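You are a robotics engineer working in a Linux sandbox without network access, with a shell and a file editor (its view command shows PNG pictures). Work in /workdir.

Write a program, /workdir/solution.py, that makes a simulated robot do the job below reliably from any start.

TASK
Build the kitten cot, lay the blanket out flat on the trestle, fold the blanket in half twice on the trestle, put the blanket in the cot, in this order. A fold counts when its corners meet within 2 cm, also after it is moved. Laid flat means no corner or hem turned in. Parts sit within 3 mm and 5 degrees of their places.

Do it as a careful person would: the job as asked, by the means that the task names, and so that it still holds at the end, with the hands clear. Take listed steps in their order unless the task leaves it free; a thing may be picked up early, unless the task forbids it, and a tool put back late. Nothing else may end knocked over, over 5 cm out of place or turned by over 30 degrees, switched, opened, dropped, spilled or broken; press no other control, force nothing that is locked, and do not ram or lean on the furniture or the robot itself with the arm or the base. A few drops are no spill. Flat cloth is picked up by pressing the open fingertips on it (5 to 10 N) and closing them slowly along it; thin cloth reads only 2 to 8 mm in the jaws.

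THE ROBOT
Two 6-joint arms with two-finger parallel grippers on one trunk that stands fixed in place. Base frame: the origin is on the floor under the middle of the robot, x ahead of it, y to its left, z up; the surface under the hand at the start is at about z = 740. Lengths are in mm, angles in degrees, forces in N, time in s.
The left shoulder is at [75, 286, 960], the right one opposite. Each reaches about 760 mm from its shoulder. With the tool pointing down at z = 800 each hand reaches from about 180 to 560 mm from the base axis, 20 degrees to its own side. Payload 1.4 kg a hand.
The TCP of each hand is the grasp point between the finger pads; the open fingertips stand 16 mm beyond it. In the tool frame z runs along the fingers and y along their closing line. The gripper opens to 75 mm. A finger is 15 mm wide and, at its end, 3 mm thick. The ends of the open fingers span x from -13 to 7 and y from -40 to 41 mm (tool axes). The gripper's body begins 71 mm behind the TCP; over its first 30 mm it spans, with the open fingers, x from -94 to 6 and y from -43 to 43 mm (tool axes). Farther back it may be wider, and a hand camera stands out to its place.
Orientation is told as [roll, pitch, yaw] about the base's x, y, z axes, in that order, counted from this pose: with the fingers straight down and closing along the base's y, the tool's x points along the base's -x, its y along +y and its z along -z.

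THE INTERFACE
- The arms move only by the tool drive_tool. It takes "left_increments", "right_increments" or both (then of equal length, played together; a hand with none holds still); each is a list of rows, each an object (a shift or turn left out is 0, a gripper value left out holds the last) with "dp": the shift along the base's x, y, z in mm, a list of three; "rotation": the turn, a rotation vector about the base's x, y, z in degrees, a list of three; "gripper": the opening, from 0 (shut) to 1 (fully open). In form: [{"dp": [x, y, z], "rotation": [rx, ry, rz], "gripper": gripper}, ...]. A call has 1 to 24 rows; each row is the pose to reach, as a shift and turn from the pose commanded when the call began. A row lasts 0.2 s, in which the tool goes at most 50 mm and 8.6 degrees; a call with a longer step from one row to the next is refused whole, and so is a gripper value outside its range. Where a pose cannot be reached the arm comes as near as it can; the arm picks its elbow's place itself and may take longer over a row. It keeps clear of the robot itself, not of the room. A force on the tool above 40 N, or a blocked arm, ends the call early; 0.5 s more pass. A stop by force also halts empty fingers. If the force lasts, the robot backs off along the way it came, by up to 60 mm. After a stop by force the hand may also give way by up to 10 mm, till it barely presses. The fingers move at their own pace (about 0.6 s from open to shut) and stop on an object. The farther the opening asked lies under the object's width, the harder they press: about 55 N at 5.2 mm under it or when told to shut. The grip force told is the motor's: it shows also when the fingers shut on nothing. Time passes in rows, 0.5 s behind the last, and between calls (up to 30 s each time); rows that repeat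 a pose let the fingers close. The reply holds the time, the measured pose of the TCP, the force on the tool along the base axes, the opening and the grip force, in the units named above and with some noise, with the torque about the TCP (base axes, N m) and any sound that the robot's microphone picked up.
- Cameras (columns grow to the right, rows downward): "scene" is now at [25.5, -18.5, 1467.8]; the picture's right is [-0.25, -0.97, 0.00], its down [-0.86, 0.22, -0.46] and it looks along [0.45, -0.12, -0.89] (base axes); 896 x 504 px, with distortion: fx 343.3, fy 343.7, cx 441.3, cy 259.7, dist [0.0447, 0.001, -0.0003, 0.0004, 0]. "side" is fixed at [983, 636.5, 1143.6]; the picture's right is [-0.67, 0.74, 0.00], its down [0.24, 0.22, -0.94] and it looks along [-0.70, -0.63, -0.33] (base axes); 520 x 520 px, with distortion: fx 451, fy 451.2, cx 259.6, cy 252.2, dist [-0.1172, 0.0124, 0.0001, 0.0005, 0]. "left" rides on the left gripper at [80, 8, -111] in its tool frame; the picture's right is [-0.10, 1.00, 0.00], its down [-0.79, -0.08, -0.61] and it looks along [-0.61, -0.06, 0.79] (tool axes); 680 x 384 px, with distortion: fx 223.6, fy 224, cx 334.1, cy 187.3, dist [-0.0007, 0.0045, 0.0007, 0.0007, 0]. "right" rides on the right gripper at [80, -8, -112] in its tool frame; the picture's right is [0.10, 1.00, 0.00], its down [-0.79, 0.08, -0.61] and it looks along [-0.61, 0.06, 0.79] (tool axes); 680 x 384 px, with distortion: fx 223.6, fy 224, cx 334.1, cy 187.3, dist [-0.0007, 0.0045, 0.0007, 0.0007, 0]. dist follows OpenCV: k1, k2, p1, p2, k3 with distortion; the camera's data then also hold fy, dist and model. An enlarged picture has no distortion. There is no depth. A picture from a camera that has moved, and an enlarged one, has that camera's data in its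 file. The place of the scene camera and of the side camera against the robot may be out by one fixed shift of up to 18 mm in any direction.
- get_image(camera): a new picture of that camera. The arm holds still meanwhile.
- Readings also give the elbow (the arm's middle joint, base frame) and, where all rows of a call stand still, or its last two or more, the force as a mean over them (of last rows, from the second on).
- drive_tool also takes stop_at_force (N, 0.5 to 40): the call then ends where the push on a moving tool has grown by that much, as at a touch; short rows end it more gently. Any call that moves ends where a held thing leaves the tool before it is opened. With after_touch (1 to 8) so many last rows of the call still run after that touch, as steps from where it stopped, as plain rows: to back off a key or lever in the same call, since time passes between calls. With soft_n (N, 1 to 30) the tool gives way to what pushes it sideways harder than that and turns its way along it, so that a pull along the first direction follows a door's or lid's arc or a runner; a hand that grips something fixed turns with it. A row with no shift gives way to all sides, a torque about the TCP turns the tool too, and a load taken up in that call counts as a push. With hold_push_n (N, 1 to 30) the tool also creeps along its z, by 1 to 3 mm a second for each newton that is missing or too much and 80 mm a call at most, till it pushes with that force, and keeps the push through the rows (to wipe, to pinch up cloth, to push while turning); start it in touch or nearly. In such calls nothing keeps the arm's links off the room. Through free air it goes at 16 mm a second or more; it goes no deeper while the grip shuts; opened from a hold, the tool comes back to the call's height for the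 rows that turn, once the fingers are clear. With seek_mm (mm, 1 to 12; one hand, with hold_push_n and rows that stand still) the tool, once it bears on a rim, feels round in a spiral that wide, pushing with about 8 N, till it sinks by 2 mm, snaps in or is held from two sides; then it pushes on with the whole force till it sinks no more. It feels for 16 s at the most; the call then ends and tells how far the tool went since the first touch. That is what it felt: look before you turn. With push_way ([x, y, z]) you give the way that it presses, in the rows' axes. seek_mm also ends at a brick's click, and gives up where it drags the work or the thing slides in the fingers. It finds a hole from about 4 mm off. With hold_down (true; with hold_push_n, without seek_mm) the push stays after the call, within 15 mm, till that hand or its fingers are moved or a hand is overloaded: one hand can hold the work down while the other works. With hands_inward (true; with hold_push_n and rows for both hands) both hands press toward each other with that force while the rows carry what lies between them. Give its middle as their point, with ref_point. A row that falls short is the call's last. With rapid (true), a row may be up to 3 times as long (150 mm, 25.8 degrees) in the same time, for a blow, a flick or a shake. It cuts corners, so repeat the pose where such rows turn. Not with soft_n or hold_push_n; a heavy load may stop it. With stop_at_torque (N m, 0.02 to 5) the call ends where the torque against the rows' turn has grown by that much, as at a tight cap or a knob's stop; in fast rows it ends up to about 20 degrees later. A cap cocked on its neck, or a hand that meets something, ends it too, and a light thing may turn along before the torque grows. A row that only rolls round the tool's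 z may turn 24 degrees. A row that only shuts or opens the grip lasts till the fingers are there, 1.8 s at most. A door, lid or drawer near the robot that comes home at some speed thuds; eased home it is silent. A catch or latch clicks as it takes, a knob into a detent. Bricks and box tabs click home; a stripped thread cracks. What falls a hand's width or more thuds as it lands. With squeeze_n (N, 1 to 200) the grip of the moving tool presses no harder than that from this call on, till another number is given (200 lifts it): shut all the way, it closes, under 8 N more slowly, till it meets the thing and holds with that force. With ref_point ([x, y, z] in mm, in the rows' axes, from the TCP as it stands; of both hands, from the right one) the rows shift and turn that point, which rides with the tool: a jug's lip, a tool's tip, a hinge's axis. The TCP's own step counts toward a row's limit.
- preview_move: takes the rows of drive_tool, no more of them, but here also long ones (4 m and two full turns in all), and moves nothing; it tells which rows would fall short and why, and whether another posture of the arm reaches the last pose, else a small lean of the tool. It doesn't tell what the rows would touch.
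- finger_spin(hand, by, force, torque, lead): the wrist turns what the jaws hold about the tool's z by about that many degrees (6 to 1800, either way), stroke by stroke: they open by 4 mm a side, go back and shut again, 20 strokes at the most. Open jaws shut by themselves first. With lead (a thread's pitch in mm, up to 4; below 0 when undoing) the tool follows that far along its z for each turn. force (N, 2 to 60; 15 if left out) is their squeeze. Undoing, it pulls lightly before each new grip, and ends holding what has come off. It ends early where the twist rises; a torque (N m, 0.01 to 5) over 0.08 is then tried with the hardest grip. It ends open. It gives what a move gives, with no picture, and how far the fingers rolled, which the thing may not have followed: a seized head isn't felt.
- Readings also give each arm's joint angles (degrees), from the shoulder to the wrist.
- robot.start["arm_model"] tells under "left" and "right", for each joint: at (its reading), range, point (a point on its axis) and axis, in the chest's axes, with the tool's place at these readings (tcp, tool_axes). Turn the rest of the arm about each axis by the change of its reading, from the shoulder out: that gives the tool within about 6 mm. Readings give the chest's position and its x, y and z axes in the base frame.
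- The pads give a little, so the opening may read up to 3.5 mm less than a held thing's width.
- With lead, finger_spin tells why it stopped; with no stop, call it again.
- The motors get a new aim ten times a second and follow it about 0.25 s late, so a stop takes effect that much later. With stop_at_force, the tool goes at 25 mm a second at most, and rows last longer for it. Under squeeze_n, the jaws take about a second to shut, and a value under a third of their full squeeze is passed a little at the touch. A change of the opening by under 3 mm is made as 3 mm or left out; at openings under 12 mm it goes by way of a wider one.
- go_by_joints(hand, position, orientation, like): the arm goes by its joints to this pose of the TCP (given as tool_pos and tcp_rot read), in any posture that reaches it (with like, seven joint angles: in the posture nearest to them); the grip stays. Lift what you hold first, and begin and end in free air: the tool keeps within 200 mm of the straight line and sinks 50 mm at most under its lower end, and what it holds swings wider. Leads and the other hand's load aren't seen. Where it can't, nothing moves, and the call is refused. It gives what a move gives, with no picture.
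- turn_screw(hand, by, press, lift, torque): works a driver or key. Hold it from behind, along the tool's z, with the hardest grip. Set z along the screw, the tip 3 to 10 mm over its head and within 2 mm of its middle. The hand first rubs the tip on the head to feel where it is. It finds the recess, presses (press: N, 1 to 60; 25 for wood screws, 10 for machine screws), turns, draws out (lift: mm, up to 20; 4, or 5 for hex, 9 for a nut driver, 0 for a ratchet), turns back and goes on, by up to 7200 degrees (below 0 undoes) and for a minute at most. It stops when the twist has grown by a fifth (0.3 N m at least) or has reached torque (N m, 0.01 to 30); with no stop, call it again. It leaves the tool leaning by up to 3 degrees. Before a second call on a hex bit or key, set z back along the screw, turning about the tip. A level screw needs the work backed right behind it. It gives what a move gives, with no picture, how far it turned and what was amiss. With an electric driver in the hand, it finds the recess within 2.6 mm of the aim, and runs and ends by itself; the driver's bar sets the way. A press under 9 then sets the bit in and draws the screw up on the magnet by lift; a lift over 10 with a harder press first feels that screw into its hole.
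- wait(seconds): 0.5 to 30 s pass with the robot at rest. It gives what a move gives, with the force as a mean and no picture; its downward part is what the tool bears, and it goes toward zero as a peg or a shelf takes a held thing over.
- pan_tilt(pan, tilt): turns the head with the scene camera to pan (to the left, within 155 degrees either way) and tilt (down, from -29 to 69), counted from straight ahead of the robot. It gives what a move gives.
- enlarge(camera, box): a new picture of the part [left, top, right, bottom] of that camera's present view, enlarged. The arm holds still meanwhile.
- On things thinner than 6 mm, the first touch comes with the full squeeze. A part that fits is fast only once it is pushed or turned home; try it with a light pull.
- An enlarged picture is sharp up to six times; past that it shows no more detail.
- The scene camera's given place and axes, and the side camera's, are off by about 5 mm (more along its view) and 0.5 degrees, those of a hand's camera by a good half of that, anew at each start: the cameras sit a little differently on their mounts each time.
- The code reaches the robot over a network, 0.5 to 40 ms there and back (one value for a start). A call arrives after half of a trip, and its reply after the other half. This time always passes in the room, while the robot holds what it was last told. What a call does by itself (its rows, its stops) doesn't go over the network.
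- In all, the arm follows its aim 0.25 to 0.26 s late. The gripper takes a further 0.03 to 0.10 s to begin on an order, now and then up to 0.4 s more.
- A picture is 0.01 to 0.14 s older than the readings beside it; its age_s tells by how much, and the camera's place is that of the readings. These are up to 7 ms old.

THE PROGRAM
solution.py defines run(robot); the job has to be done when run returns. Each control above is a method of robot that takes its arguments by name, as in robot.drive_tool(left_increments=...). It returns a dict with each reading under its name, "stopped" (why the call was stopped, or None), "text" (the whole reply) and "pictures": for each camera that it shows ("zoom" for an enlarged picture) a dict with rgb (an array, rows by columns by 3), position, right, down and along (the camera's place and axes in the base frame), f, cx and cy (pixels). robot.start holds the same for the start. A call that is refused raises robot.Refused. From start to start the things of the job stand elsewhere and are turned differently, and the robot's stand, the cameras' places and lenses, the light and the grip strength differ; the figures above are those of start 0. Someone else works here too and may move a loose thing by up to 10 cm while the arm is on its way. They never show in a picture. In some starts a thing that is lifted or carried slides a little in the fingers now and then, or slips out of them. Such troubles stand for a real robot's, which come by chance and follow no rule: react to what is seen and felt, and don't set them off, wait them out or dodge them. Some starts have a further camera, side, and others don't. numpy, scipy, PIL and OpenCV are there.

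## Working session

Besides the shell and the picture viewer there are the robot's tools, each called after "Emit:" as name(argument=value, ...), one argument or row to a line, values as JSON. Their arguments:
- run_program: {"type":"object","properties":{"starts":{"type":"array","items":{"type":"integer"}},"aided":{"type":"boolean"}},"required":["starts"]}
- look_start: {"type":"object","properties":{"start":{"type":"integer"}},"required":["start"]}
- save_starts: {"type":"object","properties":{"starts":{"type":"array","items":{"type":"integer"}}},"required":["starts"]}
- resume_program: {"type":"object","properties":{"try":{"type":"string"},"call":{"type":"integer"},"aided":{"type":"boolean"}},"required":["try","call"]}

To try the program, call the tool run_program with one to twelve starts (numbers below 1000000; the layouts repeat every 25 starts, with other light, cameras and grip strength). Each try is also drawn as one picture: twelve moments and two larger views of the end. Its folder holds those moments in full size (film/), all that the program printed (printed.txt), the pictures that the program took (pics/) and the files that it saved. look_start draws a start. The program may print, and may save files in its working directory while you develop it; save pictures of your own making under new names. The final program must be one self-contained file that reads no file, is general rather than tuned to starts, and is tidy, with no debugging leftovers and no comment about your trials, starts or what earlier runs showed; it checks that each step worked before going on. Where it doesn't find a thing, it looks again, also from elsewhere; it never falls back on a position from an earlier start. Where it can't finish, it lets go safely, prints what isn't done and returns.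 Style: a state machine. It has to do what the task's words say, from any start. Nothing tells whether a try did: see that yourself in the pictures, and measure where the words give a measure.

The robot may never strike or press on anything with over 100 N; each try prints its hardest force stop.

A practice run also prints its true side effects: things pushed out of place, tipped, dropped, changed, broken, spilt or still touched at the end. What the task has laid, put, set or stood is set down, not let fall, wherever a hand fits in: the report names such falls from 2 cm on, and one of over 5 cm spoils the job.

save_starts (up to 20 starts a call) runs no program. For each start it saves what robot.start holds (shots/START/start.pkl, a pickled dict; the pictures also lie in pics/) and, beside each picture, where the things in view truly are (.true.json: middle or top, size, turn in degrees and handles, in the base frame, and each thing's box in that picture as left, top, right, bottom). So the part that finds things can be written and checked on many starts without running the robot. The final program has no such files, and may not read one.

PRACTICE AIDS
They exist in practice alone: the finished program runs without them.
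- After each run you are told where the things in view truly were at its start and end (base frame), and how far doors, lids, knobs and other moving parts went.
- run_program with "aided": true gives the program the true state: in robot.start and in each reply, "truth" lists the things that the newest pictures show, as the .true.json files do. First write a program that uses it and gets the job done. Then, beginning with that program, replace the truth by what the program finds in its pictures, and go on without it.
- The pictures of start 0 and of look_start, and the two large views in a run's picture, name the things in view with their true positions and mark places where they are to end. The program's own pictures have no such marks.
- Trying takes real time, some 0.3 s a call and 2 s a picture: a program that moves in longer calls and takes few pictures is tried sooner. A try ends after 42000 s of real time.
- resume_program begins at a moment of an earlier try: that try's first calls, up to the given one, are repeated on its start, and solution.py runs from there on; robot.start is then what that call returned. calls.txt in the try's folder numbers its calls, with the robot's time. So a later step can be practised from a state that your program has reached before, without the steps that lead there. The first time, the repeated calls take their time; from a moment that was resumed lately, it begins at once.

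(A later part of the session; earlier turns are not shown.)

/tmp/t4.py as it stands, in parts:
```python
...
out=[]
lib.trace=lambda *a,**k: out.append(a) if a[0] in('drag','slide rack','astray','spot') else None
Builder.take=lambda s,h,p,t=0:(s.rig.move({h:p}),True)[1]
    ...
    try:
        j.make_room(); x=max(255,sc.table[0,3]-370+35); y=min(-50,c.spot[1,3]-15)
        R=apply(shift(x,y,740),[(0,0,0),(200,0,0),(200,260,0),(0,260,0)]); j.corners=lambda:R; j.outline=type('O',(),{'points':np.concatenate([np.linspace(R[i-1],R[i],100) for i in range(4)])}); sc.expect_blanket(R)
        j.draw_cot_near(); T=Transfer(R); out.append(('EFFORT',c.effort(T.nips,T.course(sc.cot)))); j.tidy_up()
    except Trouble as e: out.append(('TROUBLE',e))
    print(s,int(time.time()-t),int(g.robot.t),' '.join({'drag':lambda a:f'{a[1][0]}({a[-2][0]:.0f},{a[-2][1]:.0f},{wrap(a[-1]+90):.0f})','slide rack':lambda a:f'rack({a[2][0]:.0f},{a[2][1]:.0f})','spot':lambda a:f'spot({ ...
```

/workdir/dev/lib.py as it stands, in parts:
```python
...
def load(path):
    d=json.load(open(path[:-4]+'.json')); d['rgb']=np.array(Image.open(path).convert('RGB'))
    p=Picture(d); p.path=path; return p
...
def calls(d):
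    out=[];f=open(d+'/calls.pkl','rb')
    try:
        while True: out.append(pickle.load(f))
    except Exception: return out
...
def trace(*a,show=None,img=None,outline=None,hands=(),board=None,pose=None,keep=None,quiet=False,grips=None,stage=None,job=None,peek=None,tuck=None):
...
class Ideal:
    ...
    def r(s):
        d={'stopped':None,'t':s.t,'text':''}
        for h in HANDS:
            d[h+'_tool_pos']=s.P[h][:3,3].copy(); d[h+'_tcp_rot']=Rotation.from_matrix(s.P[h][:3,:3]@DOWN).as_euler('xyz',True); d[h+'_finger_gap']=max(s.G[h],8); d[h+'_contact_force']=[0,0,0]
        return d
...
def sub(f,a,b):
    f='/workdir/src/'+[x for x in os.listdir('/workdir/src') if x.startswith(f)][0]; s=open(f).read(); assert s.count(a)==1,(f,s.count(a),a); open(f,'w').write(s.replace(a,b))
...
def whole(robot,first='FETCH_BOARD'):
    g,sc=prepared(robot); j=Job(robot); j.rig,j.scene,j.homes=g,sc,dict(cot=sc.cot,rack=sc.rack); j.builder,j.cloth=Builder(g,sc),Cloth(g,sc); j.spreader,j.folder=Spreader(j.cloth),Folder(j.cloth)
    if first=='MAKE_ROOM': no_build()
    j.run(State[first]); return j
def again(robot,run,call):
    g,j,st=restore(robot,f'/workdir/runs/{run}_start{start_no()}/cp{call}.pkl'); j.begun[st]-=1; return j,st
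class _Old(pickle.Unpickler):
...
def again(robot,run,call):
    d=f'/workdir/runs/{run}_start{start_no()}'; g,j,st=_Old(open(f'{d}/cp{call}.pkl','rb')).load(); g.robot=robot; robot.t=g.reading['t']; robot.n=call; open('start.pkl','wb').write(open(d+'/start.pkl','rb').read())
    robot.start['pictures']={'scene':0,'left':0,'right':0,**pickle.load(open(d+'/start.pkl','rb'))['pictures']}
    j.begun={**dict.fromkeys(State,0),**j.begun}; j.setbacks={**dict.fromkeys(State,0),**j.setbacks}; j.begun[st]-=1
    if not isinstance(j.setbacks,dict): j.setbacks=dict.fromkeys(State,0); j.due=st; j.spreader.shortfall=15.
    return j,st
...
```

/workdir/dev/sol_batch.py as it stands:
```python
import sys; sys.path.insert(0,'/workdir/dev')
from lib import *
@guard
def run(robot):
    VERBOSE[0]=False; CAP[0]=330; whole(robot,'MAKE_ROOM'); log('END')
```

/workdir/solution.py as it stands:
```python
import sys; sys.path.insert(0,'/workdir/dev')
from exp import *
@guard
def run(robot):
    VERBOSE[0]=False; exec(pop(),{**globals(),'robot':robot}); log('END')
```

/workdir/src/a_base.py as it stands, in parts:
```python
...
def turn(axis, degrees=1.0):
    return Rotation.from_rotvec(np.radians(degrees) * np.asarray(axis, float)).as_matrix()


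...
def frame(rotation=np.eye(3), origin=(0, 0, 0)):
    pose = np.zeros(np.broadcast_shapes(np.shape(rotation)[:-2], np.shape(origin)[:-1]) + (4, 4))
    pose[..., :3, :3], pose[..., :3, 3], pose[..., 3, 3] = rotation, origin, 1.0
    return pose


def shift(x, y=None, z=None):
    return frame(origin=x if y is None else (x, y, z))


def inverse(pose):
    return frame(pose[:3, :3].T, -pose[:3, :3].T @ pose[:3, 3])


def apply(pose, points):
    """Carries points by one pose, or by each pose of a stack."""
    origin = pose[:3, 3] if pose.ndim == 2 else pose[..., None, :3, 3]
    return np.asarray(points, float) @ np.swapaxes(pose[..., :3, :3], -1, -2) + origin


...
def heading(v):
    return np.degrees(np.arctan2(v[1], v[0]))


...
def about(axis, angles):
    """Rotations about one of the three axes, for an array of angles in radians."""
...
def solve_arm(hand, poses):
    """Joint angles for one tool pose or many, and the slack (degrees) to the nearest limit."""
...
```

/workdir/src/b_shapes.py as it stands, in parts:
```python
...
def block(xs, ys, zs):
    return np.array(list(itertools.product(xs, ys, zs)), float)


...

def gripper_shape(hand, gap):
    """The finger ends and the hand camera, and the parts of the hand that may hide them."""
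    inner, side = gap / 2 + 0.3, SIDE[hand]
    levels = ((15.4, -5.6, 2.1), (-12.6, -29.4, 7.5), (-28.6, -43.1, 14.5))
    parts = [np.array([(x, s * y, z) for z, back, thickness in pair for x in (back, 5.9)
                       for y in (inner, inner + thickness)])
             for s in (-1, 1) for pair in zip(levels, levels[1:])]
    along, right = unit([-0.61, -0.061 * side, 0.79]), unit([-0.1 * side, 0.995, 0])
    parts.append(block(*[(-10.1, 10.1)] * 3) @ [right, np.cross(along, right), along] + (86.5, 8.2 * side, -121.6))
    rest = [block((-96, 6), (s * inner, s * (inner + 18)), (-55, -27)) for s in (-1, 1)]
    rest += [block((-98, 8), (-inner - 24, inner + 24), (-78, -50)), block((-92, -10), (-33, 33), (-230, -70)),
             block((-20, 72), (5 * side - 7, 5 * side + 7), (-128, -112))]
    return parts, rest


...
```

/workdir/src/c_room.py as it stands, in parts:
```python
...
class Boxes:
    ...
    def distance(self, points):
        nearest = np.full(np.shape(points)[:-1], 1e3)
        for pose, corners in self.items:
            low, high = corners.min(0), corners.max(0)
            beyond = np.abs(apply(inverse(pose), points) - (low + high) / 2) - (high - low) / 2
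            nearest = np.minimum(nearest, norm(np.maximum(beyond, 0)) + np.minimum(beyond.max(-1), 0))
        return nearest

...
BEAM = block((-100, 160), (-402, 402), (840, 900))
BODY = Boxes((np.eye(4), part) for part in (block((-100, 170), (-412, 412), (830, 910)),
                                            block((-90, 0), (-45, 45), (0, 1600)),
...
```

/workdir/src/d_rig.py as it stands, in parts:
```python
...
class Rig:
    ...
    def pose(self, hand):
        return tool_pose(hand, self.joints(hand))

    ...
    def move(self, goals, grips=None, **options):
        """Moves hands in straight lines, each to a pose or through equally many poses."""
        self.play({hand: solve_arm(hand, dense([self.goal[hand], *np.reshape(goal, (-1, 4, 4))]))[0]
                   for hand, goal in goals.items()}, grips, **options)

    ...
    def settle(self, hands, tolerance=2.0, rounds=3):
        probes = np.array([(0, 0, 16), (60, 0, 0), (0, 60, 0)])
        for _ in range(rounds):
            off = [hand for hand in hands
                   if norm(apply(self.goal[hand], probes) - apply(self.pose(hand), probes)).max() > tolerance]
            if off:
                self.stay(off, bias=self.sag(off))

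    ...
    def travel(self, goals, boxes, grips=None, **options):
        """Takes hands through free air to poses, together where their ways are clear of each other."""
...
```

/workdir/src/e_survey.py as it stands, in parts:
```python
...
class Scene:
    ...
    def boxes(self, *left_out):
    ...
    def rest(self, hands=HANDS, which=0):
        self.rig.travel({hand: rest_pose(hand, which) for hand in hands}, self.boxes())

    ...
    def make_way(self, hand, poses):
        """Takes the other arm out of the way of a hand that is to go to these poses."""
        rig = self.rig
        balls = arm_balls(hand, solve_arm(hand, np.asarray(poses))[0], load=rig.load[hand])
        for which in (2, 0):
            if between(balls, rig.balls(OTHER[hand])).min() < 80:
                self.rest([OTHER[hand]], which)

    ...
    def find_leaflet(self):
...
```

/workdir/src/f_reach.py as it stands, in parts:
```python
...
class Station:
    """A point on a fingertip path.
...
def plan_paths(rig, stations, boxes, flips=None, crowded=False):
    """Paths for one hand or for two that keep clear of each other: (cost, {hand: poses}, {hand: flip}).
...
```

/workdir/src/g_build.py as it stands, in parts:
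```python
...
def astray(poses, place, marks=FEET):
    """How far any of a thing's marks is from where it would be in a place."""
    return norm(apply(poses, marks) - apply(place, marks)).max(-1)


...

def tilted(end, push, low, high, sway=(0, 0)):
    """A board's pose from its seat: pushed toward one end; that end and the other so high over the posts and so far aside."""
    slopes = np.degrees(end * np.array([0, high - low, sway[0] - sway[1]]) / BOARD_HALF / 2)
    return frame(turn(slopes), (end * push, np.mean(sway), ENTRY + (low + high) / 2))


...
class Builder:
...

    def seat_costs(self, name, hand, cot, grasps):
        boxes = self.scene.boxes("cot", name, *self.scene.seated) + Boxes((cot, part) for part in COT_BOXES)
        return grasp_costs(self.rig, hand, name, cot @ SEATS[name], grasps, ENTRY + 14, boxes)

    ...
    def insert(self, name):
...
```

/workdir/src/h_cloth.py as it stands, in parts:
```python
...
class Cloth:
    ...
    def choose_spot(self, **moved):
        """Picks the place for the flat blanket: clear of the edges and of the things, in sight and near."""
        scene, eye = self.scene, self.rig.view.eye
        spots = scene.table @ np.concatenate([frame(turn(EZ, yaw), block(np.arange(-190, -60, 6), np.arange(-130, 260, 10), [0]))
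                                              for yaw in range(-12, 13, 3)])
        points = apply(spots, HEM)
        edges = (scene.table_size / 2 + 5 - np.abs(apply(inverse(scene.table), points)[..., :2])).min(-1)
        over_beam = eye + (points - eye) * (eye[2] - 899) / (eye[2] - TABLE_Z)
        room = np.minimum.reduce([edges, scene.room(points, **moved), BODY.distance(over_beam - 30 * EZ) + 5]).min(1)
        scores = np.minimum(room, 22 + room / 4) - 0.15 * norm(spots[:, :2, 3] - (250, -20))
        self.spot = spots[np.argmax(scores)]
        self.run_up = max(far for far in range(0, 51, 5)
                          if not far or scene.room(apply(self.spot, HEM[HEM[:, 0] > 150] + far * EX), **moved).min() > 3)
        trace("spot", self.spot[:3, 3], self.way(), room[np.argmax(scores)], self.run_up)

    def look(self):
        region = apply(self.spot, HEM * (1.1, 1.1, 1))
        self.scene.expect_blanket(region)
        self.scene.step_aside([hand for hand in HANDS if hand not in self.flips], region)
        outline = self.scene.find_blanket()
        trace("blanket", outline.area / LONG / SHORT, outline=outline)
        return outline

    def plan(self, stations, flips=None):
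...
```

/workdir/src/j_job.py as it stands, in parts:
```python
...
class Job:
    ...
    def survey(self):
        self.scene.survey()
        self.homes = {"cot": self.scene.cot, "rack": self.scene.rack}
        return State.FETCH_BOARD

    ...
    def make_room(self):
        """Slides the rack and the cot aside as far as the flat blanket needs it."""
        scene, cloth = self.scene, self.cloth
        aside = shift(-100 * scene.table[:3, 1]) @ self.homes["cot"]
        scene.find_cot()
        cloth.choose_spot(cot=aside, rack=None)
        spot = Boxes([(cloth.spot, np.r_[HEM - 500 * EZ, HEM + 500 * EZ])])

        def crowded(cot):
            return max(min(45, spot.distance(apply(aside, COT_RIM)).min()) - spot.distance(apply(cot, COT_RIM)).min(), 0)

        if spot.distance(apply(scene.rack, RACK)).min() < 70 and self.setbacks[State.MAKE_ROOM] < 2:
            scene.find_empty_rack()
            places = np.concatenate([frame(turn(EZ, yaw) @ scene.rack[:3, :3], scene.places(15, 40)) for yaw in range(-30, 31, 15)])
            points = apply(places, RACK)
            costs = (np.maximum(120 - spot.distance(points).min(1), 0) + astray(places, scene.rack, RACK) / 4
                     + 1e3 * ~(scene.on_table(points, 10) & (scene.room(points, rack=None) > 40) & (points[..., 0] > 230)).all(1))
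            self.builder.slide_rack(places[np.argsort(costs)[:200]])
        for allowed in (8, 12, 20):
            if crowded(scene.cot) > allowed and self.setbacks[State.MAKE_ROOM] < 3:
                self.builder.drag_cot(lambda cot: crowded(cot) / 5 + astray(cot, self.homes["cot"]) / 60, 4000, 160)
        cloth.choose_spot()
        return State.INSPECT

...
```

View /tmp/m.png

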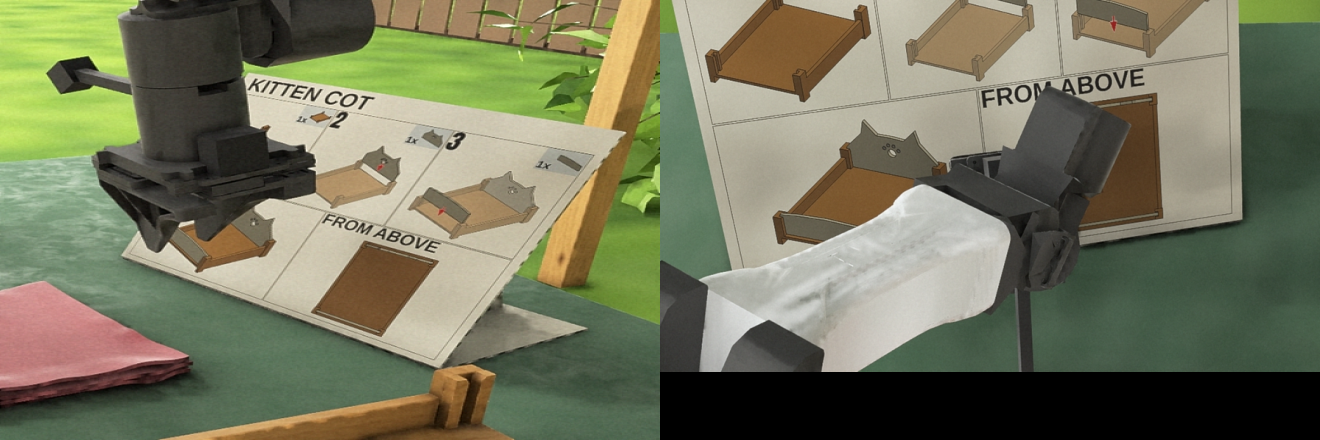

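```bash
cd /workdir; python3 - <<'E'
import sys; sys.path.insert(0,'/workdir/dev')
from lib import *
import lib
g,j,st=lib._Old(open('/workdir/runs/059_start13/cp101.pkl','rb')).load()
for n,name,k,r,*_ in calls('runs/071_start13'):
    if name=='drive_tool':
        g.reading=r; print(n,len(k['left_increments']),apply(inverse(j.scene.leaflet),tip(g.pose('left'))),r['left_contact_force'])
    for o in r.get('truth',[]):
        if 'leaf' in o['name']: L=o
print(L)
E
```

```text
103 15 [ -1.6 -39.1  73.6] [8.7, -6.5, -0.6]
104 3 [  2.5 -23.6  17.9] [-5.2, 4.6, 1.5]
106 11 [ -0.2 -15.2   6.7] [1.5, -0.3, 1.0]
{'name': 'cot leaflet', 'centre': [755.0, 17.0, 873.0], 'size': [420.0, 193.0, 265.0], 'yaw': -80.0, 'tilt': 0, 'foot_top_z': [740.0, 1005.0]}
```

```bash
cd /workdir; cat > dev/queue.txt <<'E'
j,st=again(robot,'059',101); g=j.rig; sc=j.scene; f0=lambda y,z: sc.leaflet@frame(turn(EX,40)@DOWN,(0,y,z))@shift(-TIP); f=lambda y,z:max((f0(y,z)@frame(turn(EZ,k)) for k in (0,90,180,270)),key=lambda p:solve_arm('left',p)[1]-abs(solve_arm('left',p)[0][5])/5); g.travel({'left':f(-40,70)},sc.boxes('blanket'),{'left':0}); g.move({'left':f(-20,28)},bias=g.sag(['left'])); [(g.move({'left':f(y,28)},pace=0.2), log(y,apply(inverse(sc.leaflet),tip(g.pose('left'))),g.reading['left_contact_force'])) for y in (15,30,45,60,85)]; g.move({'left':f(-40,60)})
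E
```

```text
(no output)
```

Emit:
resume_program(
  try="059_start13",
  call=101,
  aided=true,
)

```text
start 13: the program ran to its end; ended at 199 s after 8 calls; force stops 0; side effects: none; picture: runs/072_start13/film.png
truly, at the start (base frame, mm): headboard middle [379.0, 435.0, 820.0], turned 20.0 degrees; footboard middle [396.0, 388.0, 781.0], turned 20.0 degrees; blanket middle [426.0, 14.0, 764.0], its own corners [[366.0, 67.0, 743.0], [500.0, 126.0, 754.0], [414.0, -8.0, 799.0], [269.0, -83.0, 743.0]], 23% lying open; trestle top [580.0, 50.0, 740.0], turned -90.0 degrees; cot top [435.0, -370.0, 768.0], turned -90.0 degrees; board rack middle [387.0, 411.0, 753.0], turned 20.0 degrees; kitten cot middle [435.0, -370.0, 782.0], turned -90.0 degrees
truly, at the end (base frame, mm): headboard middle [379.0, 435.0, 820.0], turned 20.0 degrees; footboard middle [396.0, 388.0, 781.0], turned 20.0 degrees; blanket middle [411.0, -20.0, 751.0], its own corners [[514.0, -129.0, 761.0], [515.0, -132.0, 755.0], [511.0, -138.0, 750.0], [515.0, -127.0, 743.0]], 26% lying open; trestle top [580.0, 50.0, 740.0], turned -90.0 degrees; cot top [434.0, -461.0, 768.0], turned -90.0 degrees; cot leaflet middle [755.0, 17.0, 873.0], turned -80.0 degrees; kitten cot middle [434.0, -461.0, 782.0], turned -90.0 degrees; board rack middle [387.0, 411.0, 753.0], turned 20.0 degrees
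```

```bash
cd /workdir; tail -n +2 runs/072*/log.txt
```

```text
15 [-40.4 -76.7   0.6] [-5.3, -3.2, 15.7]
30 [-44.  -70.8  -1.8] [-10.4, 0.0, 25.8]
45 [-44.5 -70.4  -2.3] [-11.9, 0.0, 26.7]
60 [-45.8 -70.8  -2.5] [-12.4, -1.3, 26.7]
85 [-45.8 -69.7  -3. ] [-13.8, -1.5, 28.3]
END
```

```bash
cd /workdir; cat > dev/queue.txt <<'E'
j,st=again(robot,'059',101); g=j.rig; sc=j.scene; Y=(-40,-20,10,25,40,55,70); p=plan_paths(g,{'left':[Station(apply(sc.leaflet,(-120,y,70 if y<-30 else 30)),0,give=0,margin=2) for y in Y]},sc.boxes('leaflet','blanket','table'))[1]['left']; g.travel({'left':p[0]},sc.boxes('blanket'),{'left':0}); g.move({'left':p[1]},bias=g.sag(['left'])); [(g.move({'left':q},pace=0.2), log(y,apply(inverse(sc.leaflet),tip(g.pose('left'))),g.reading['left_contact_force'])) for y,q in zip(Y[2:],p[2:])]; g.move({'left':p[0]})
E
```

```text
(no output)
```

Emit:
resume_program(
  try="059_start13",
  call=101,
  aided=true,
)

```text
start 13: the program ran to its end; ended at 199 s after 9 calls; force stops 0; side effects: none; picture: runs/073_start13/film.png
truly, at the start (base frame, mm): headboard middle [379.0, 435.0, 820.0], turned 20.0 degrees; footboard middle [396.0, 388.0, 781.0], turned 20.0 degrees; blanket middle [426.0, 14.0, 764.0], its own corners [[366.0, 67.0, 743.0], [500.0, 126.0, 754.0], [414.0, -8.0, 799.0], [269.0, -83.0, 743.0]], 23% lying open; trestle top [580.0, 50.0, 740.0], turned -90.0 degrees; cot top [435.0, -370.0, 768.0], turned -90.0 degrees; board rack middle [387.0, 411.0, 753.0], turned 20.0 degrees; kitten cot middle [435.0, -370.0, 782.0], turned -90.0 degrees
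truly, at the end (base frame, mm): headboard middle [379.0, 435.0, 820.0], turned 20.0 degrees; footboard middle [396.0, 388.0, 781.0], turned 20.0 degrees; blanket middle [411.0, -20.0, 751.0], its own corners [[514.0, -129.0, 761.0], [515.0, -132.0, 755.0], [511.0, -138.0, 750.0], [515.0, -127.0, 743.0]], 26% lying open; trestle top [580.0, 50.0, 740.0], turned -90.0 degrees; cot top [434.0, -461.0, 768.0], turned -90.0 degrees; cot leaflet middle [803.0, 16.0, 873.0], turned -86.0 degrees; kitten cot middle [434.0, -461.0, 782.0], turned -90.0 degrees; board rack middle [387.0, 411.0, 753.0], turned 20.0 degrees
```

```bash
cd /workdir; tail -n +2 runs/073*/log.txt
```

```text
10 [-116.9    7.5   25. ] [3.0, -1.5, 0.6]
25 [-116.3   23.    33.1] [-3.6, -0.3, 1.3]
40 [-113.7   40.9   39.5] [-5.7, 2.1, 1.9]
55 [-113.1   57.2   43.6] [-5.3, 0.2, 2.5]
70 [-112.1   75.1   47.8] [0.1, -1.0, 3.5]
END
```

```bash
cd /workdir; cat > /tmp/e.py <<'E'
import sys; sys.path.insert(0,'/workdir/dev')
from lib import *
sub('g','''def tilted(''','''def nudge(leaflet, table):
    """Where along its foot the leaflet is pushed to set it back a little and square it up, and its pose then."""
    far, gyration = 35.0, 225.0
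    at = np.clip(-leaflet[:3, 0] @ table[:3, 0] * gyration ** 2 / far, -170, 170)
    return at, leaflet @ frame(about(2, at * far / gyration ** 2), (0, 80 + far, 0)) @ shift(-80 * EY)


def tilted(''')
sub('g','''    def seat_costs(''','''    def nudge_leaflet(self):
        """Pushes the leaflet back by its foot, if a hand reaches it."""
        rig, scene = self.rig, self.scene
        at, goal = nudge(scene.leaflet, scene.table)
        points = [*apply(scene.leaflet, [(at, -25, 100), (at, -15, 32)]), *apply(goal, [(at, 10, 32), (at, -40, 100)])]
        stations, boxes = [Station(point, 0, care=(0, 0.2, 0.2), margin=2, give=0) for point in points], scene.boxes("leaflet", "blanket")
        _, paths, _ = min((plan_paths(rig, {hand: stations}, boxes) for hand in HANDS), key=lambda plan: plan[0])
        for hand, path in paths.items():
            trace("nudge", hand, at, scene.leaflet[:3, 3], goal[:3, 3], heading(goal[:3, 0]))
            scene.make_way(hand, path)
            rig.travel({hand: path[0]}, scene.boxes(), {hand: 0}, more=True)
            rig.move({hand: path[1]})
            rig.settle([hand], 4, 1)
            scene.leaflet = goal
            rig.move({hand: path[2]}, pace=0.15, more=True)
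            rig.move({hand: path[3]})
            scene.rest(which=2)
            rig.look()
            scene.find_leaflet()

    def seat_costs(''')
sub('j','cloth.choose_spot(cot=aside, rack=None)','cloth.choose_spot(cot=aside, rack=None, leaflet=nudge(self.homes["leaflet"], scene.table)[1])')
sub('j','''        for allowed in (8, 12, 20):''','''        if spot.distance(apply(scene.leaflet, FOOT_LINE)).min() < 40 and astray(scene.leaflet, self.homes["leaflet"], FOOT_LINE) < 10:
            self.builder.nudge_leaflet()
        for allowed in (8, 12, 20):''')
sub('j','{"cot": self.scene.cot, "rack": self.scene.rack}','{name: getattr(self.scene, name) for name in ("cot", "rack", "leaflet")}')
sub('j','"""Slides the rack and the cot aside','"""Slides the rack, the leaflet and the cot aside')
sub('b','''

def gripper_shape''','''FOOT_LINE = block(np.linspace(-210, 210, 15), [0], [0])


def gripper_shape''')
sub('c','block((-100, 170), (-412, 412), (830, 910))','block((-100, 180), (-420, 420), (815, 915))')
sub('h','BODY.distance(over_beam - 30 * EZ) + 5]','BODY.distance(over_beam - 30 * EZ)]')
s=open('/workdir/dev/lib.py').read().replace("dict(cot=sc.cot,rack=sc.rack)","dict(cot=sc.cot,rack=sc.rack,leaflet=sc.leaflet)"); open('/workdir/dev/lib.py','w').write(s)
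E
python3 /tmp/e.py; sed -i "s/dict(cot=sc.cot,rack=sc.rack)/dict(cot=sc.cot,rack=sc.rack,leaflet=sc.leaflet)/; s/'astray','spot')/'astray','spot','nudge')/; s/fc.n=0;/fc.n=0; g.look=sc.find_leaflet=lambda:0;/; s/j.make_room();/j.make_room(); F=Fold(apply(c.spot,[(-196,-258,0),(196,-258,0),(196,258,0),(-196,258,0)]),SIDE_I,1,100); out.append(('run',c.run_up)); out.append(('FOLD',c.effort(F.nips))); assert not os.environ.get('ROOM'),'';/; s/^out=\[\]/out=[]; SIDE_I={'left':1,'right':-1}/; s/except Trouble/except (Trouble,AssertionError)/" /tmp/t4.py; ROOM=1 python3 /tmp/t4.py $(seq 0 24); grep -n "BODY" src/*.py | cut -c1-170
```

```text
0 1 35 spot(460,-20,0;37) rack(365,430) nudgeright r(376,-477,-1)  spot(460,-20,0;37) run35 FOLD4.15 TROUBLE
1 1 22 spot(474,-20,0;48) rack(475,440) nudgeleft spot(474,-10,0;48) run50 FOLD2.33 TROUBLE
2 1 25 spot(524,-30,0;79) rack(420,420) nudgeleft spot(524,-30,0;79) run50 FOLD1.40 TROUBLE
3 1 30 spot(521,280,42;-15) nudgeleft r(816,-7,42)  spot(523,269,42;-11) run0 FOLD12.18 TROUBLE
4 1 28 spot(480,-20,0;53) rack(475,440) nudgeright spot(480,0,0;53) run50 FOLD1.67 TROUBLE
5 1 34 spot(486,0,0;57) rack(445,465) nudgeleft r(433,-460,-1)  spot(486,10,0;57) run50 FOLD1.41 TROUBLE
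6 2 33 spot(544,248,45;2) nudgeleft r(804,-49,46)  r(820,-54,47)  spot(541,259,45;0) run0 FOLD22.49 TROUBLE
7 1 29 spot(498,-20,0;67) rack(385,430) nudgeright spot(498,-20,0;67) run50 FOLD0.88 TROUBLE
8 2 23 spot(534,266,36;4) nudgeleft r(830,-43,40)  spot(541,259,39;5) run25 FOLD8.00 TROUBLE
9 1 23 spot(450,-30,0;28) rack(370,415) nudgeleft spot(450,-30,0;28) run25 FOLD1.61 TROUBLE
10 1 23 spot(448,-80,0;28) nudgeleft r(385,-527,-0)  spot(448,-80,0;28) run25 FOLD6.76 TROUBLE
11 1 10 spot(524,-20,0;79) rack(540,420) spot(500,-30,0;53) run50 FOLD1.69 TROUBLE
12 1 26 spot(500,-20,0;55) rack(435,420) nudgeleft spot(500,-20,0;55) run50 FOLD1.43 TROUBLE
13 1 28 spot(474,-10,0;48) nudgeleft r(435,-477,-0)  spot(474,-20,0;48) run45 FOLD2.74 TROUBLE
14 1 23 spot(444,-100,0;24) nudgeleft r(433,-560,-1)  spot(444,-100,0;24) run20 FOLD8.83 TROUBLE
15 1 24 spot(500,-20,0;53) rack(525,435) nudgeleft spot(500,-20,0;53) run45 FOLD1.43 TROUBLE
16 1 33 spot(474,-10,0;48) rack(415,435) nudgeleft r(435,-477,-0)  spot(474,-20,0;48) run50 FOLD2.74 TROUBLE
17 1 31 spot(450,-20,0;29) rack(445,450) nudgeleft r(435,-477,-0)  spot(450,-20,0;29) run25 FOLD6.19 TROUBLE
18 1 16 spot(456,-20,0;34) nudgeleft spot(456,-20,0;34) run35 FOLD4.56 TROUBLE
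19 1 24 spot(456,-20,0;34) rack(400,375) nudgeleft spot(456,-20,0;34) run30 FOLD1.59 TROUBLE
20 1 29 spot(506,-20,0;61) rack(465,405) nudgeright spot(506,-20,0;61) run50 FOLD1.42 TROUBLE
21 1 27 spot(498,-20,0;67) rack(460,430) nudgeleft spot(498,-20,0;67) run50 FOLD0.88 TROUBLE
22 2 30 spot(462,-20,0;38) rack(475,420) nudgeleft r(435,-477,-0)  spot(462,-20,0;38) run35 FOLD3.80 TROUBLE
23 1 25 spot(412,-20,0;-1) rack(440,430) nudgeright spot(412,-20,0;-1) run0 FOLD6.58 TROUBLE
24 1 25 spot(412,-30,0;-3) rack(365,420) nudgeleft spot(412,-30,0;-3) run0 FOLD11.21 TROUBLE
src/c_room.py:27:BODY = Boxes((np.eye(4), part) for part in (block((-100, 180), (-420, 420), (815, 915)),
src/e_survey.py:116:        return BODY + Boxes(items + ([] if "table" in left_out else TABLE_TOP.items))
src/g_build.py:161:        fits = self.free_for_cot(scene.cot @ slides[:, 1:], 8).all(1) & (BODY.distance(apply(scene.cot, holds)) > 75)
src/g_build.py:233:            cramped = max(62 - BODY.distance(apply(cot @ SEATS[name], FOOT_MARKS + 90 * EZ)).min(), 0) / 8
src/h_cloth.py:95:        room = np.minimum.reduce([edges, scene.room(points, **moved), BODY.distance(over_beam - 30 * EZ)]).min(1)
```

```bash
cd /workdir; cat > /tmp/e.py <<'E'
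import sys; sys.path.insert(0,'/workdir/dev')
from lib import *
sub('h','np.minimum(room, 22 + room / 4) -','np.interp(room, (-200, 28, 38), (-200, 28, 31)) -')
sub('g','max(62 - BODY','max(54 - BODY')
E
python3 /tmp/e.py; ROOM=1 python3 /tmp/t4.py 0 2 4 13 19 21; sed -i "s/CAP\[0\]=330; whole(robot,'MAKE_ROOM')/CAP[0]=600; whole(robot)/" dev/sol_batch.py; cp dev/sol_batch.py solution.py; cat dev/sum.py
```

```text
0 2 35 spot(460,-20,0;37) rack(365,430) nudgeright r(376,-477,-1)  spot(460,-20,0;37) run35 FOLD4.15 TROUBLE
2 1 9 spot(482,-20,0;37) rack(420,435) spot(482,-20,0;37) run50 FOLD1.70 TROUBLE
4 1 28 spot(462,-20,0;38) rack(475,440) nudgeright spot(462,-20,0;38) run50 FOLD3.80 TROUBLE
13 1 28 spot(462,-20,0;38) nudgeleft r(435,-477,-0)  spot(462,-20,0;38) run50 FOLD3.80 TROUBLE
19 1 24 spot(456,-20,0;34) rack(400,375) nudgeleft spot(456,-20,0;34) run30 FOLD1.59 TROUBLE
21 1 12 spot(462,-20,0;38) rack(460,430) spot(462,-20,0;38) run50 FOLD1.11 TROUBLE
import sys,glob,re
short={'FETCH_BOARD':'f','PASS_BOARD':'p','INSERT_BOARD':'i','CHECK_BOARD':'c','MAKE_ROOM':'R','SPREAD':'S','FOLD_ONCE':'1','FOLD_TWICE':'2','TUCK_IN':'T','WITHDRAW':'W','INSPECT':''}
for d in sorted(glob.glob(f'/workdir/runs/{sys.argv[1]}_start*'),key=lambda d:int(d.split('start')[1])):
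    L=open(d+'/log.txt').read().split('\n'); seq=''; more=[]; t=0
    for l in L:
        m=re.search(r't=([\d.]+) r=\d+\] STATE (\w+)',l)
        if m: t=int(float(m[1])); seq+=short.get(m[2],'('+m[2].lower()+')')+(f'@{t} ' if m[2] in('MAKE_ROOM','FOLD_ONCE') else '')
        if l.startswith(('TROUBLE','EXC')): seq+='!'; more.append(re.sub(r"[()' ]",'',l[l.find('[('):]).replace('run,','').join([l[8:l.find('[(')][:75]+' ',''])[:190])
        if l.startswith('FOLD'): more.append(l.replace(', ',','))
    print(d.split('start')[1],seq,t)
    if len(sys.argv)>2: more=[m for m in more if re.search(sys.argv[2],m)]
    for m in more: print('     ',m)
```

Emit:
run_program(
  starts=[0,2,4,13,19,21],
  aided=true,
)

```text
start 0: the program ran to its end; ended at 706 s after 416 calls; force stops 0; side effects: none; picture: runs/074_start0/film.png
truly, at the start (base frame, mm): headboard middle [354.0, 291.0, 820.0], turned 15.0 degrees; footboard middle [367.0, 243.0, 781.0], turned 15.0 degrees; blanket middle [349.0, -56.0, 763.0], its own corners [[323.0, 18.0, 747.0], [434.0, 46.0, 752.0], [327.0, -59.0, 794.0], [191.0, -143.0, 743.0]], 22% lying open; trestle top [530.0, 0.0, 740.0], turned -90.0 degrees; cot top [385.0, -420.0, 768.0], turned -90.0 degrees; board rack middle [361.0, 267.0, 753.0], turned 15.0 degrees; kitten cot middle [385.0, -420.0, 782.0], turned -90.0 degrees
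truly, at the end (base frame, mm): headboard middle [672.0, -541.0, 843.0], turned -116.0 degrees; footboard middle [363.0, -388.0, 803.0], turned -116.0 degrees; blanket middle [479.0, -472.0, 787.0], its own corners [[655.0, -451.0, 775.0], [640.0, -444.0, 778.0], [423.0, -379.0, 771.0], [470.0, -439.0, 776.0]], 23% lying open; trestle top [530.0, 0.0, 740.0], turned -90.0 degrees; cot top [517.0, -465.0, 768.0], turned -116.0 degrees
Could not draw the cot up to the blanket: the cot does not go where it is to be.
Could not slide the cot and the rack back: the cot is not in sight.
Could not slide the cot and the rack back: the cot is not in sight.
Could not slide the cot and the rack back: the cot is not in sight.
Could not slide the cot and the rack back: the cot is not in sight.
Not done: slide the cot and the rack back; check how the blanket lies; take the hands clear.

start 2: the program ran to its end; ended at 810 s after 527 calls; force stops 1, the hardest at 48 N; side effects: kb head is still touched; picture: runs/074_start2/film.png
truly, at the start (base frame, mm): headboard middle [417.0, 280.0, 820.0], turned 17.0 degrees; footboard middle [431.0, 232.0, 781.0], turned 17.0 degrees; blanket middle [506.0, -104.0, 765.0], its own corners [[486.0, -22.0, 744.0], [596.0, -6.0, 753.0], [450.0, -110.0, 793.0], [344.0, -177.0, 743.0]], 21% lying open; trestle top [630.0, -100.0, 740.0], turned -90.0 degrees; cot top [485.0, -520.0, 768.0], turned -90.0 degrees; board rack middle [424.0, 256.0, 753.0], turned 17.0 degrees
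truly, at the end (base frame, mm): headboard middle [332.0, -351.0, 837.0], turned -32.0 degrees; footboard middle [157.0, -646.0, 786.0], turned -32.0 degrees; blanket middle [371.0, -246.0, 779.0], its own corners [[354.0, -180.0, 754.0], [376.0, -201.0, 764.0], [342.0, -130.0, 743.0], [342.0, -154.0, 749.0]], 13% lying open; trestle top [630.0, -100.0, 740.0], turned -90.0 degrees; cot top [252.0, -500.0, 757.0], turned -32.0 degrees; kitten cot middle [250.0, -500.0, 771.0], turned -32.0 degrees; cot leaflet middle [838.0, 120.0, 873.0], turned -78.0 degrees; board rack middle [421.0, 410.0, 753.0], turned 3.0 degrees
Could not slide the boards into the cot's posts: the footboard does not go into the posts.
Could not draw the cot up to the blanket: the cot is not in sight.
Could not draw the cot up to the blanket: the cot does not go where it is to be.
Could not draw the cot up to the blanket: the cot does not go where it is to be.
Could not put the blanket in the cot: stopped in row 15 (right hand): the force on the tool passed its limit at 48 N (the readings are from after the stop); the commanded pose is now the measured one.

start 4: the program ran to its end; ended at 501 s after 337 calls; force stops 0; side effects: none; picture: runs/074_start4/film.png
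truly, at the start (base frame, mm): headboard middle [493.0, 247.0, 820.0], turned -26.0 degrees; footboard middle [471.0, 202.0, 781.0], turned -26.0 degrees; blanket middle [419.0, -7.0, 761.0], its own corners [[394.0, 79.0, 743.0], [541.0, 69.0, 753.0], [489.0, -196.0, 743.0], [244.0, -32.0, 743.0]], 30% lying open; trestle top [580.0, -50.0, 740.0], turned -90.0 degrees; cot top [435.0, -470.0, 768.0], turned -90.0 degrees; board rack middle [482.0, 224.0, 753.0], turned -26.0 degrees; kitten cot middle [435.0, -470.0, 782.0], turned -90.0 degrees
truly, at the end (base frame, mm): headboard middle [503.0, -628.0, 842.0], turned -156.0 degrees; footboard middle [361.0, -315.0, 803.0], turned -156.0 degrees; blanket middle [364.0, 37.0, 752.0], its own corners [[437.0, -89.0, 769.0], [449.0, -91.0, 764.0], [453.0, -90.0, 752.0], [467.0, -80.0, 746.0]], 27% lying open; trestle top [580.0, -50.0, 740.0], turned -90.0 degrees; cot top [432.0, -472.0, 768.0], turned -156.0 degrees
Could not draw the cot up to the blanket: the cot is not in sight.
Could not draw the cot up to the blanket: the cot is not in sight.
Could not draw the cot up to the blanket: the cot is not in sight.
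Could not draw the cot up to the blanket: the cot is not in sight.
Could not draw the cot up to the blanket: the cot is not in sight.
Could not draw the cot up to the blanket: the cot is not in sight.
Could not draw the cot up to the blanket: the cot is not in sight.
Could not draw the cot up to the blanket: the cot is not in sight.
Not done: draw the cot up to the blanket; put the blanket in the cot; slide the cot and the rack back; check how the blanket lies; take the hands clear.

start 13: the program ran to its end; ended at 560 s after 364 calls; force stops 0; side effects: none; picture: runs/074_start13/film.png
truly, at the start (base frame, mm): headboard middle [379.0, 435.0, 820.0], turned 20.0 degrees; footboard middle [396.0, 388.0, 781.0], turned 20.0 degrees; blanket middle [426.0, 14.0, 764.0], its own corners [[366.0, 67.0, 743.0], [500.0, 126.0, 754.0], [414.0, -8.0, 799.0], [269.0, -83.0, 743.0]], 23% lying open; trestle top [580.0, 50.0, 740.0], turned -90.0 degrees; cot top [435.0, -370.0, 768.0], turned -90.0 degrees; board rack middle [387.0, 411.0, 753.0], turned 20.0 degrees; kitten cot middle [435.0, -370.0, 782.0], turned -90.0 degrees
truly, at the end (base frame, mm): headboard middle [531.0, -579.0, 843.0], turned -152.0 degrees; footboard middle [368.0, -276.0, 803.0], turned -152.0 degrees; blanket middle [373.0, 53.0, 752.0], its own corners [[453.0, -77.0, 760.0], [442.0, -58.0, 768.0], [473.0, -71.0, 743.0], [473.0, -80.0, 748.0]], 27% lying open; trestle top [580.0, 50.0, 740.0], turned -90.0 degrees; cot top [450.0, -427.0, 768.0], turned -152.0 degrees
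Could not slide the boards into the cot's posts: the footboard does not go into the posts.
Could not draw the cot up to the blanket: the cot is not in sight.
Could not draw the cot up to the blanket: the cot can't be brought within reach.
Could not draw the cot up to the blanket: the cot can't be brought within reach.
Could not draw the cot up to the blanket: the cot can't be brought within reach.
Could not draw the cot up to the blanket: the cot can't be brought within reach.
Could not draw the cot up to the blanket: the cot can't be brought within reach.
Could not draw the cot up to the blanket: the cot can't be brought within reach.
Could not draw the cot up to the blanket: the cot can't be brought within reach.
Not done: draw the cot up to the blanket; put the blanket in the cot; slide the cot and the rack back; check how the blanket lies; take the hands clear.

start 19: the program ran to its end; ended at 513 s after 317 calls; force stops 1, the hardest at 40 N; side effects: none; picture: runs/074_start19/film.png
truly, at the start (base frame, mm): headboard middle [404.0, 193.0, 820.0], turned -30.0 degrees; footboard middle [379.0, 150.0, 781.0], turned -30.0 degrees; blanket middle [399.0, -301.0, 765.0], its own corners [[341.0, -238.0, 743.0], [469.0, -193.0, 751.0], [357.0, -332.0, 790.0], [229.0, -377.0, 746.0]], 21% lying open; trestle top [580.0, -250.0, 740.0], turned -90.0 degrees; cot top [435.0, -670.0, 768.0], turned -90.0 degrees; board rack middle [392.0, 171.0, 753.0], turned -30.0 degrees
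truly, at the end (base frame, mm): headboard middle [553.0, -563.0, 843.0], turned -113.0 degrees; footboard middle [237.0, -428.0, 803.0], turned -113.0 degrees; blanket middle [351.0, -486.0, 790.0], its own corners [[527.0, -431.0, 776.0], [547.0, -450.0, 771.0], [295.0, -511.0, 770.0], [326.0, -445.0, 770.0]], 22% lying open; trestle top [580.0, -250.0, 740.0], turned -90.0 degrees; cot top [395.0, -495.0, 768.0], turned -113.0 degrees
Could not slide the cot and the rack back: stopped in row 5 (right hand): the force on the tool passed its limit at 40 N (the readings are from after the stop); the commanded pose is now the measured one.
Could not slide the cot and the rack back: the cot is not in sight.
Could not slide the cot and the rack back: the cot is not in sight.
Could not slide the cot and the rack back: the cot is not in sight.
Not done: slide the cot and the rack back; check how the blanket lies; take the hands clear.

start 21: the program ran to its end; ended at 136 s after 108 calls; force stops 0; side effects: none; picture: runs/074_start21/film.png
truly, at the start (base frame, mm): headboard middle [464.0, 150.0, 820.0], turned -9.0 degrees; footboard middle [457.0, 101.0, 781.0], turned -9.0 degrees; blanket middle [431.0, -139.0, 764.0], its own corners [[373.0, -85.0, 743.0], [509.0, -31.0, 755.0], [413.0, -155.0, 803.0], [275.0, -238.0, 743.0]], 22% lying open; trestle top [580.0, -150.0, 740.0], turned -90.0 degrees; cot top [435.0, -570.0, 768.0], turned -90.0 degrees; board rack middle [460.0, 125.0, 753.0], turned -9.0 degrees; kitten cot middle [435.0, -570.0, 782.0], turned -90.0 degrees
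truly, at the end (base frame, mm): headboard middle [461.0, 147.0, 840.0], turned -12.0 degrees; footboard middle [456.0, 99.0, 781.0], turned -9.0 degrees; blanket middle [431.0, -139.0, 764.0], its own corners [[373.0, -85.0, 743.0], [509.0, -31.0, 755.0], [413.0, -155.0, 803.0], [275.0, -238.0, 743.0]], 22% lying open; trestle top [580.0, -150.0, 740.0], turned -90.0 degrees; cot top [417.0, -574.0, 768.0], turned -84.0 degrees
Could not slide the boards into the cot's posts: stopped in row 4 (right hand): the held thing left the tool; the commanded pose is now the measured one.
Could not take the boards from the rack: 'headboard'.
Could not take the boards from the rack: the boards are not in sight.
Could not take the boards from the rack: the boards are not in sight.
Could not take the boards from the rack: the boards are not in sight.
Could not take the boards from the rack: the boards are not in sight.
Could not take the boards from the rack: the boards are not in sight.
Could not take the boards from the rack: the boards are not in sight.
Could not take the boards from the rack: the boards are not in sight.
Could not take the boards from the rack: the boards are not in sight.
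Not done: take the boards from the rack; pass the boards from hand to hand; slide the boards into the cot's posts; check that the boards are seated; make room for the blanket; lay the blanket out flat; fold the blanket in half; fold the blanket in half again; draw the cot up to the blanket; put the blanket in the cot; slide the cot and the rack back; check how the blanket lies; take the hands clear.
```

```bash
cd /workdir; python3 dev/sum.py 074 | cut -c1-420
```

```text
0 fppicfppicR@187 SSS1@454 2(draw_cot_near)!(draw_cot_near)T(tidy_up)!(tidy_up)!(tidy_up)!(tidy_up)! 697
      FOLD0 [392 520 391 511] [7 2 2 3] [3 3 3 3] 0.99
      FOLD1 [200 531 197 520] A [20,8,11] B [9,16,14]
      FOLD2 [208 284 202 229] [8,14,16] [25,-2,11] [10,-8,23] max 25
      the cot does not go where it is to be  [draw_cot_near,174,steer_cot,155]
      FOLDCOT [166 275 200 241] [-72,27,36] [-236,-58,43] [-218,-56,41] max 242
      the cot is not in sight  [tidy_up,186,steer_cot,154,drag_cot,188,find_cot,254]
      the cot is not in sight  [tidy_up,185,find_cot,254]
      the cot is not in sight  [tidy_up,185,find_cot,254]
      the cot is not in sight  [tidy_up,185,find_cot,254]
2 fppicfppi!picR@243 S1@417 2(draw_cot_near)!(draw_cot_near)!(draw_cot_near)!(draw_cot_near)T!! 806
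      the footboard does not go into the posts  [insert_board,106,insert,438]
      FOLD0 [394 519 388 512] [2 3 2 4] [ 7  3  3 11] 0.99
      FOLD1 [197 521 199 519] A [12,-1,9] B [7,-7,8]
      FOLD2 [205 271 209 248] [6,-6,6] [21,-9,11] [0,-4,30] max 22
      the cot is not in sight  [draw_cot_near,174,steer_cot,154,drag_cot,183,find_cot,254]
      the cot does not go where it is to be  [draw_cot_near,174,steer_cot,155]
      the cot does not go where it is to be  [draw_cot_near,174,steer_cot,155]
      stopped in row 15 (right hand): the force on the tool passed its limit at 4 [tuck_in,179,tuck_in,169,carry,162,move,160,play,119,_send,145]
      emError('halt')  [5,whole,233,47,trace,92]
4 fppicfppicR@225 S1@366 2(draw_cot_near)!(draw_cot_near)!(draw_cot_near)!(draw_cot_near)!(draw_cot_near)!(draw_cot_near)!(draw_cot_near)!(draw_cot_near)! 487
      FOLD0 [387 518 394 511] [15  5  2  5] [ 3  7  3 12] 0.98
      FOLD1 [201 534 199 518] A [18,1,9] B [12,-12,11]
      FOLD2 [203 270 203 260] [10,-14,12] [11,-18,24] [9,-30,29] max 31
      the cot is not in sight  [draw_cot_near,174,steer_cot,154,drag_cot,188,find_cot,254]
      the cot is not in sight  [draw_cot_near,170,find_cot,254]
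      the cot is not in sight  [draw_cot_near,170,find_cot,254]
      the cot is not in sight  [draw_cot_near,170,find_cot,254]
      the cot is not in sight  [draw_cot_near,170,find_cot,254]
      the cot is not in sight  [draw_cot_near,170,find_cot,254]
      the cot is not in sight  [draw_cot_near,170,find_cot,254]
      the cot is not in sight  [draw_cot_near,170,find_cot,254]
13 fppicfppi!picR@228 SS1@428 2(draw_cot_near)!(draw_cot_near)!(draw_cot_near)!(draw_cot_near)!(draw_cot_near)!(draw_cot_near)!(draw_cot_near)!(draw_cot_near)! 546
      the footboard does not go into the posts  [insert_board,106,insert,438]
      FOLD0 [393 517 397 514] [12  4  1  3] [17  4  3  9] 1.0
      FOLD1 [192 529 200 519] A [21,-1,9] B [10,0,10]
      FOLD2 [210 270 202 248] [9,0,8] [6,-20,20] [-12,-31,28] max 38
      the cot is not in sight  [draw_cot_near,174,steer_cot,154,drag_cot,188,find_cot,254]
      the cot can't be brought within reach  [draw_cot_near,174,steer_cot,154,drag_cot,177]
      the cot can't be brought within reach  [draw_cot_near,174,steer_cot,154,drag_cot,177]
      the cot can't be brought within reach  [draw_cot_near,174,steer_cot,154,drag_cot,177]
      the cot can't be brought within reach  [draw_cot_near,174,steer_cot,154,drag_cot,177]
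      the cot can't be brought within reach  [draw_cot_near,174,steer_cot,154,drag_cot,177]
      the cot can't be brought within reach  [draw_cot_near,174,steer_cot,154,drag_cot,177]
      the cot can't be brought within reach  [draw_cot_near,174,steer_cot,154,drag_cot,177]
19 fppicfppicR@190 S1@318 2(draw_cot_near)T!(tidy_up)!(tidy_up)!(tidy_up)!(tidy_up)! 506
      FOLD0 [389 516 395 515] [ 8  1  1 11] [3 3 3 5] 0.99
      FOLD1 [197 531 197 521] A [20,10,17] B [5,6,22]
      FOLD2 [201 292 199 227] [5,7,18] [41,-29,35] [-7,-19,46] max 50
      the blanket doesn't lie as a rectangle  [fold_state,222,rectangle,22,side,18]
      stopped in row 5 (right hand): the force on the tool passed its limit at 40 [tidy_up,186,steer_cot,154,drag_cot,186,settle,177,stay,164,move,160,play,119,_send,145]
      the cot is not in sight  [tidy_up,185,find_cot,254]
      the cot is not in sight  [tidy_up,185,find_cot,254]
      the cot is not in sight  [tidy_up,185,find_cot,254]
21 fpi!f!f!f!f!f!f!f!f!f! 125
      stopped in row 4 (right hand): the held thing left the tool; the commanded  [insert_board,106,insert,433,travel,224,play,119,_send,145]
      'headboard'  [fetch_board,96,fetch,304]
      the boards are not in sight  [fetch_board,94,seek_rack,301]
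      the boards are not in sight  [fetch_board,94,seek_rack,301]
      the boards are not in sight  [fetch_board,94,seek_rack,301]
      the boards are not in sight  [fetch_board,94,seek_rack,301]
      the boards are not in sight  [fetch_board,94,seek_rack,301]
      the boards are not in sight  [fetch_board,94,seek_rack,301]
      the boards are not in sight  [fetch_board,94,seek_rack,301]
      the boards are not in sight  [fetch_board,94,seek_rack,301]
```

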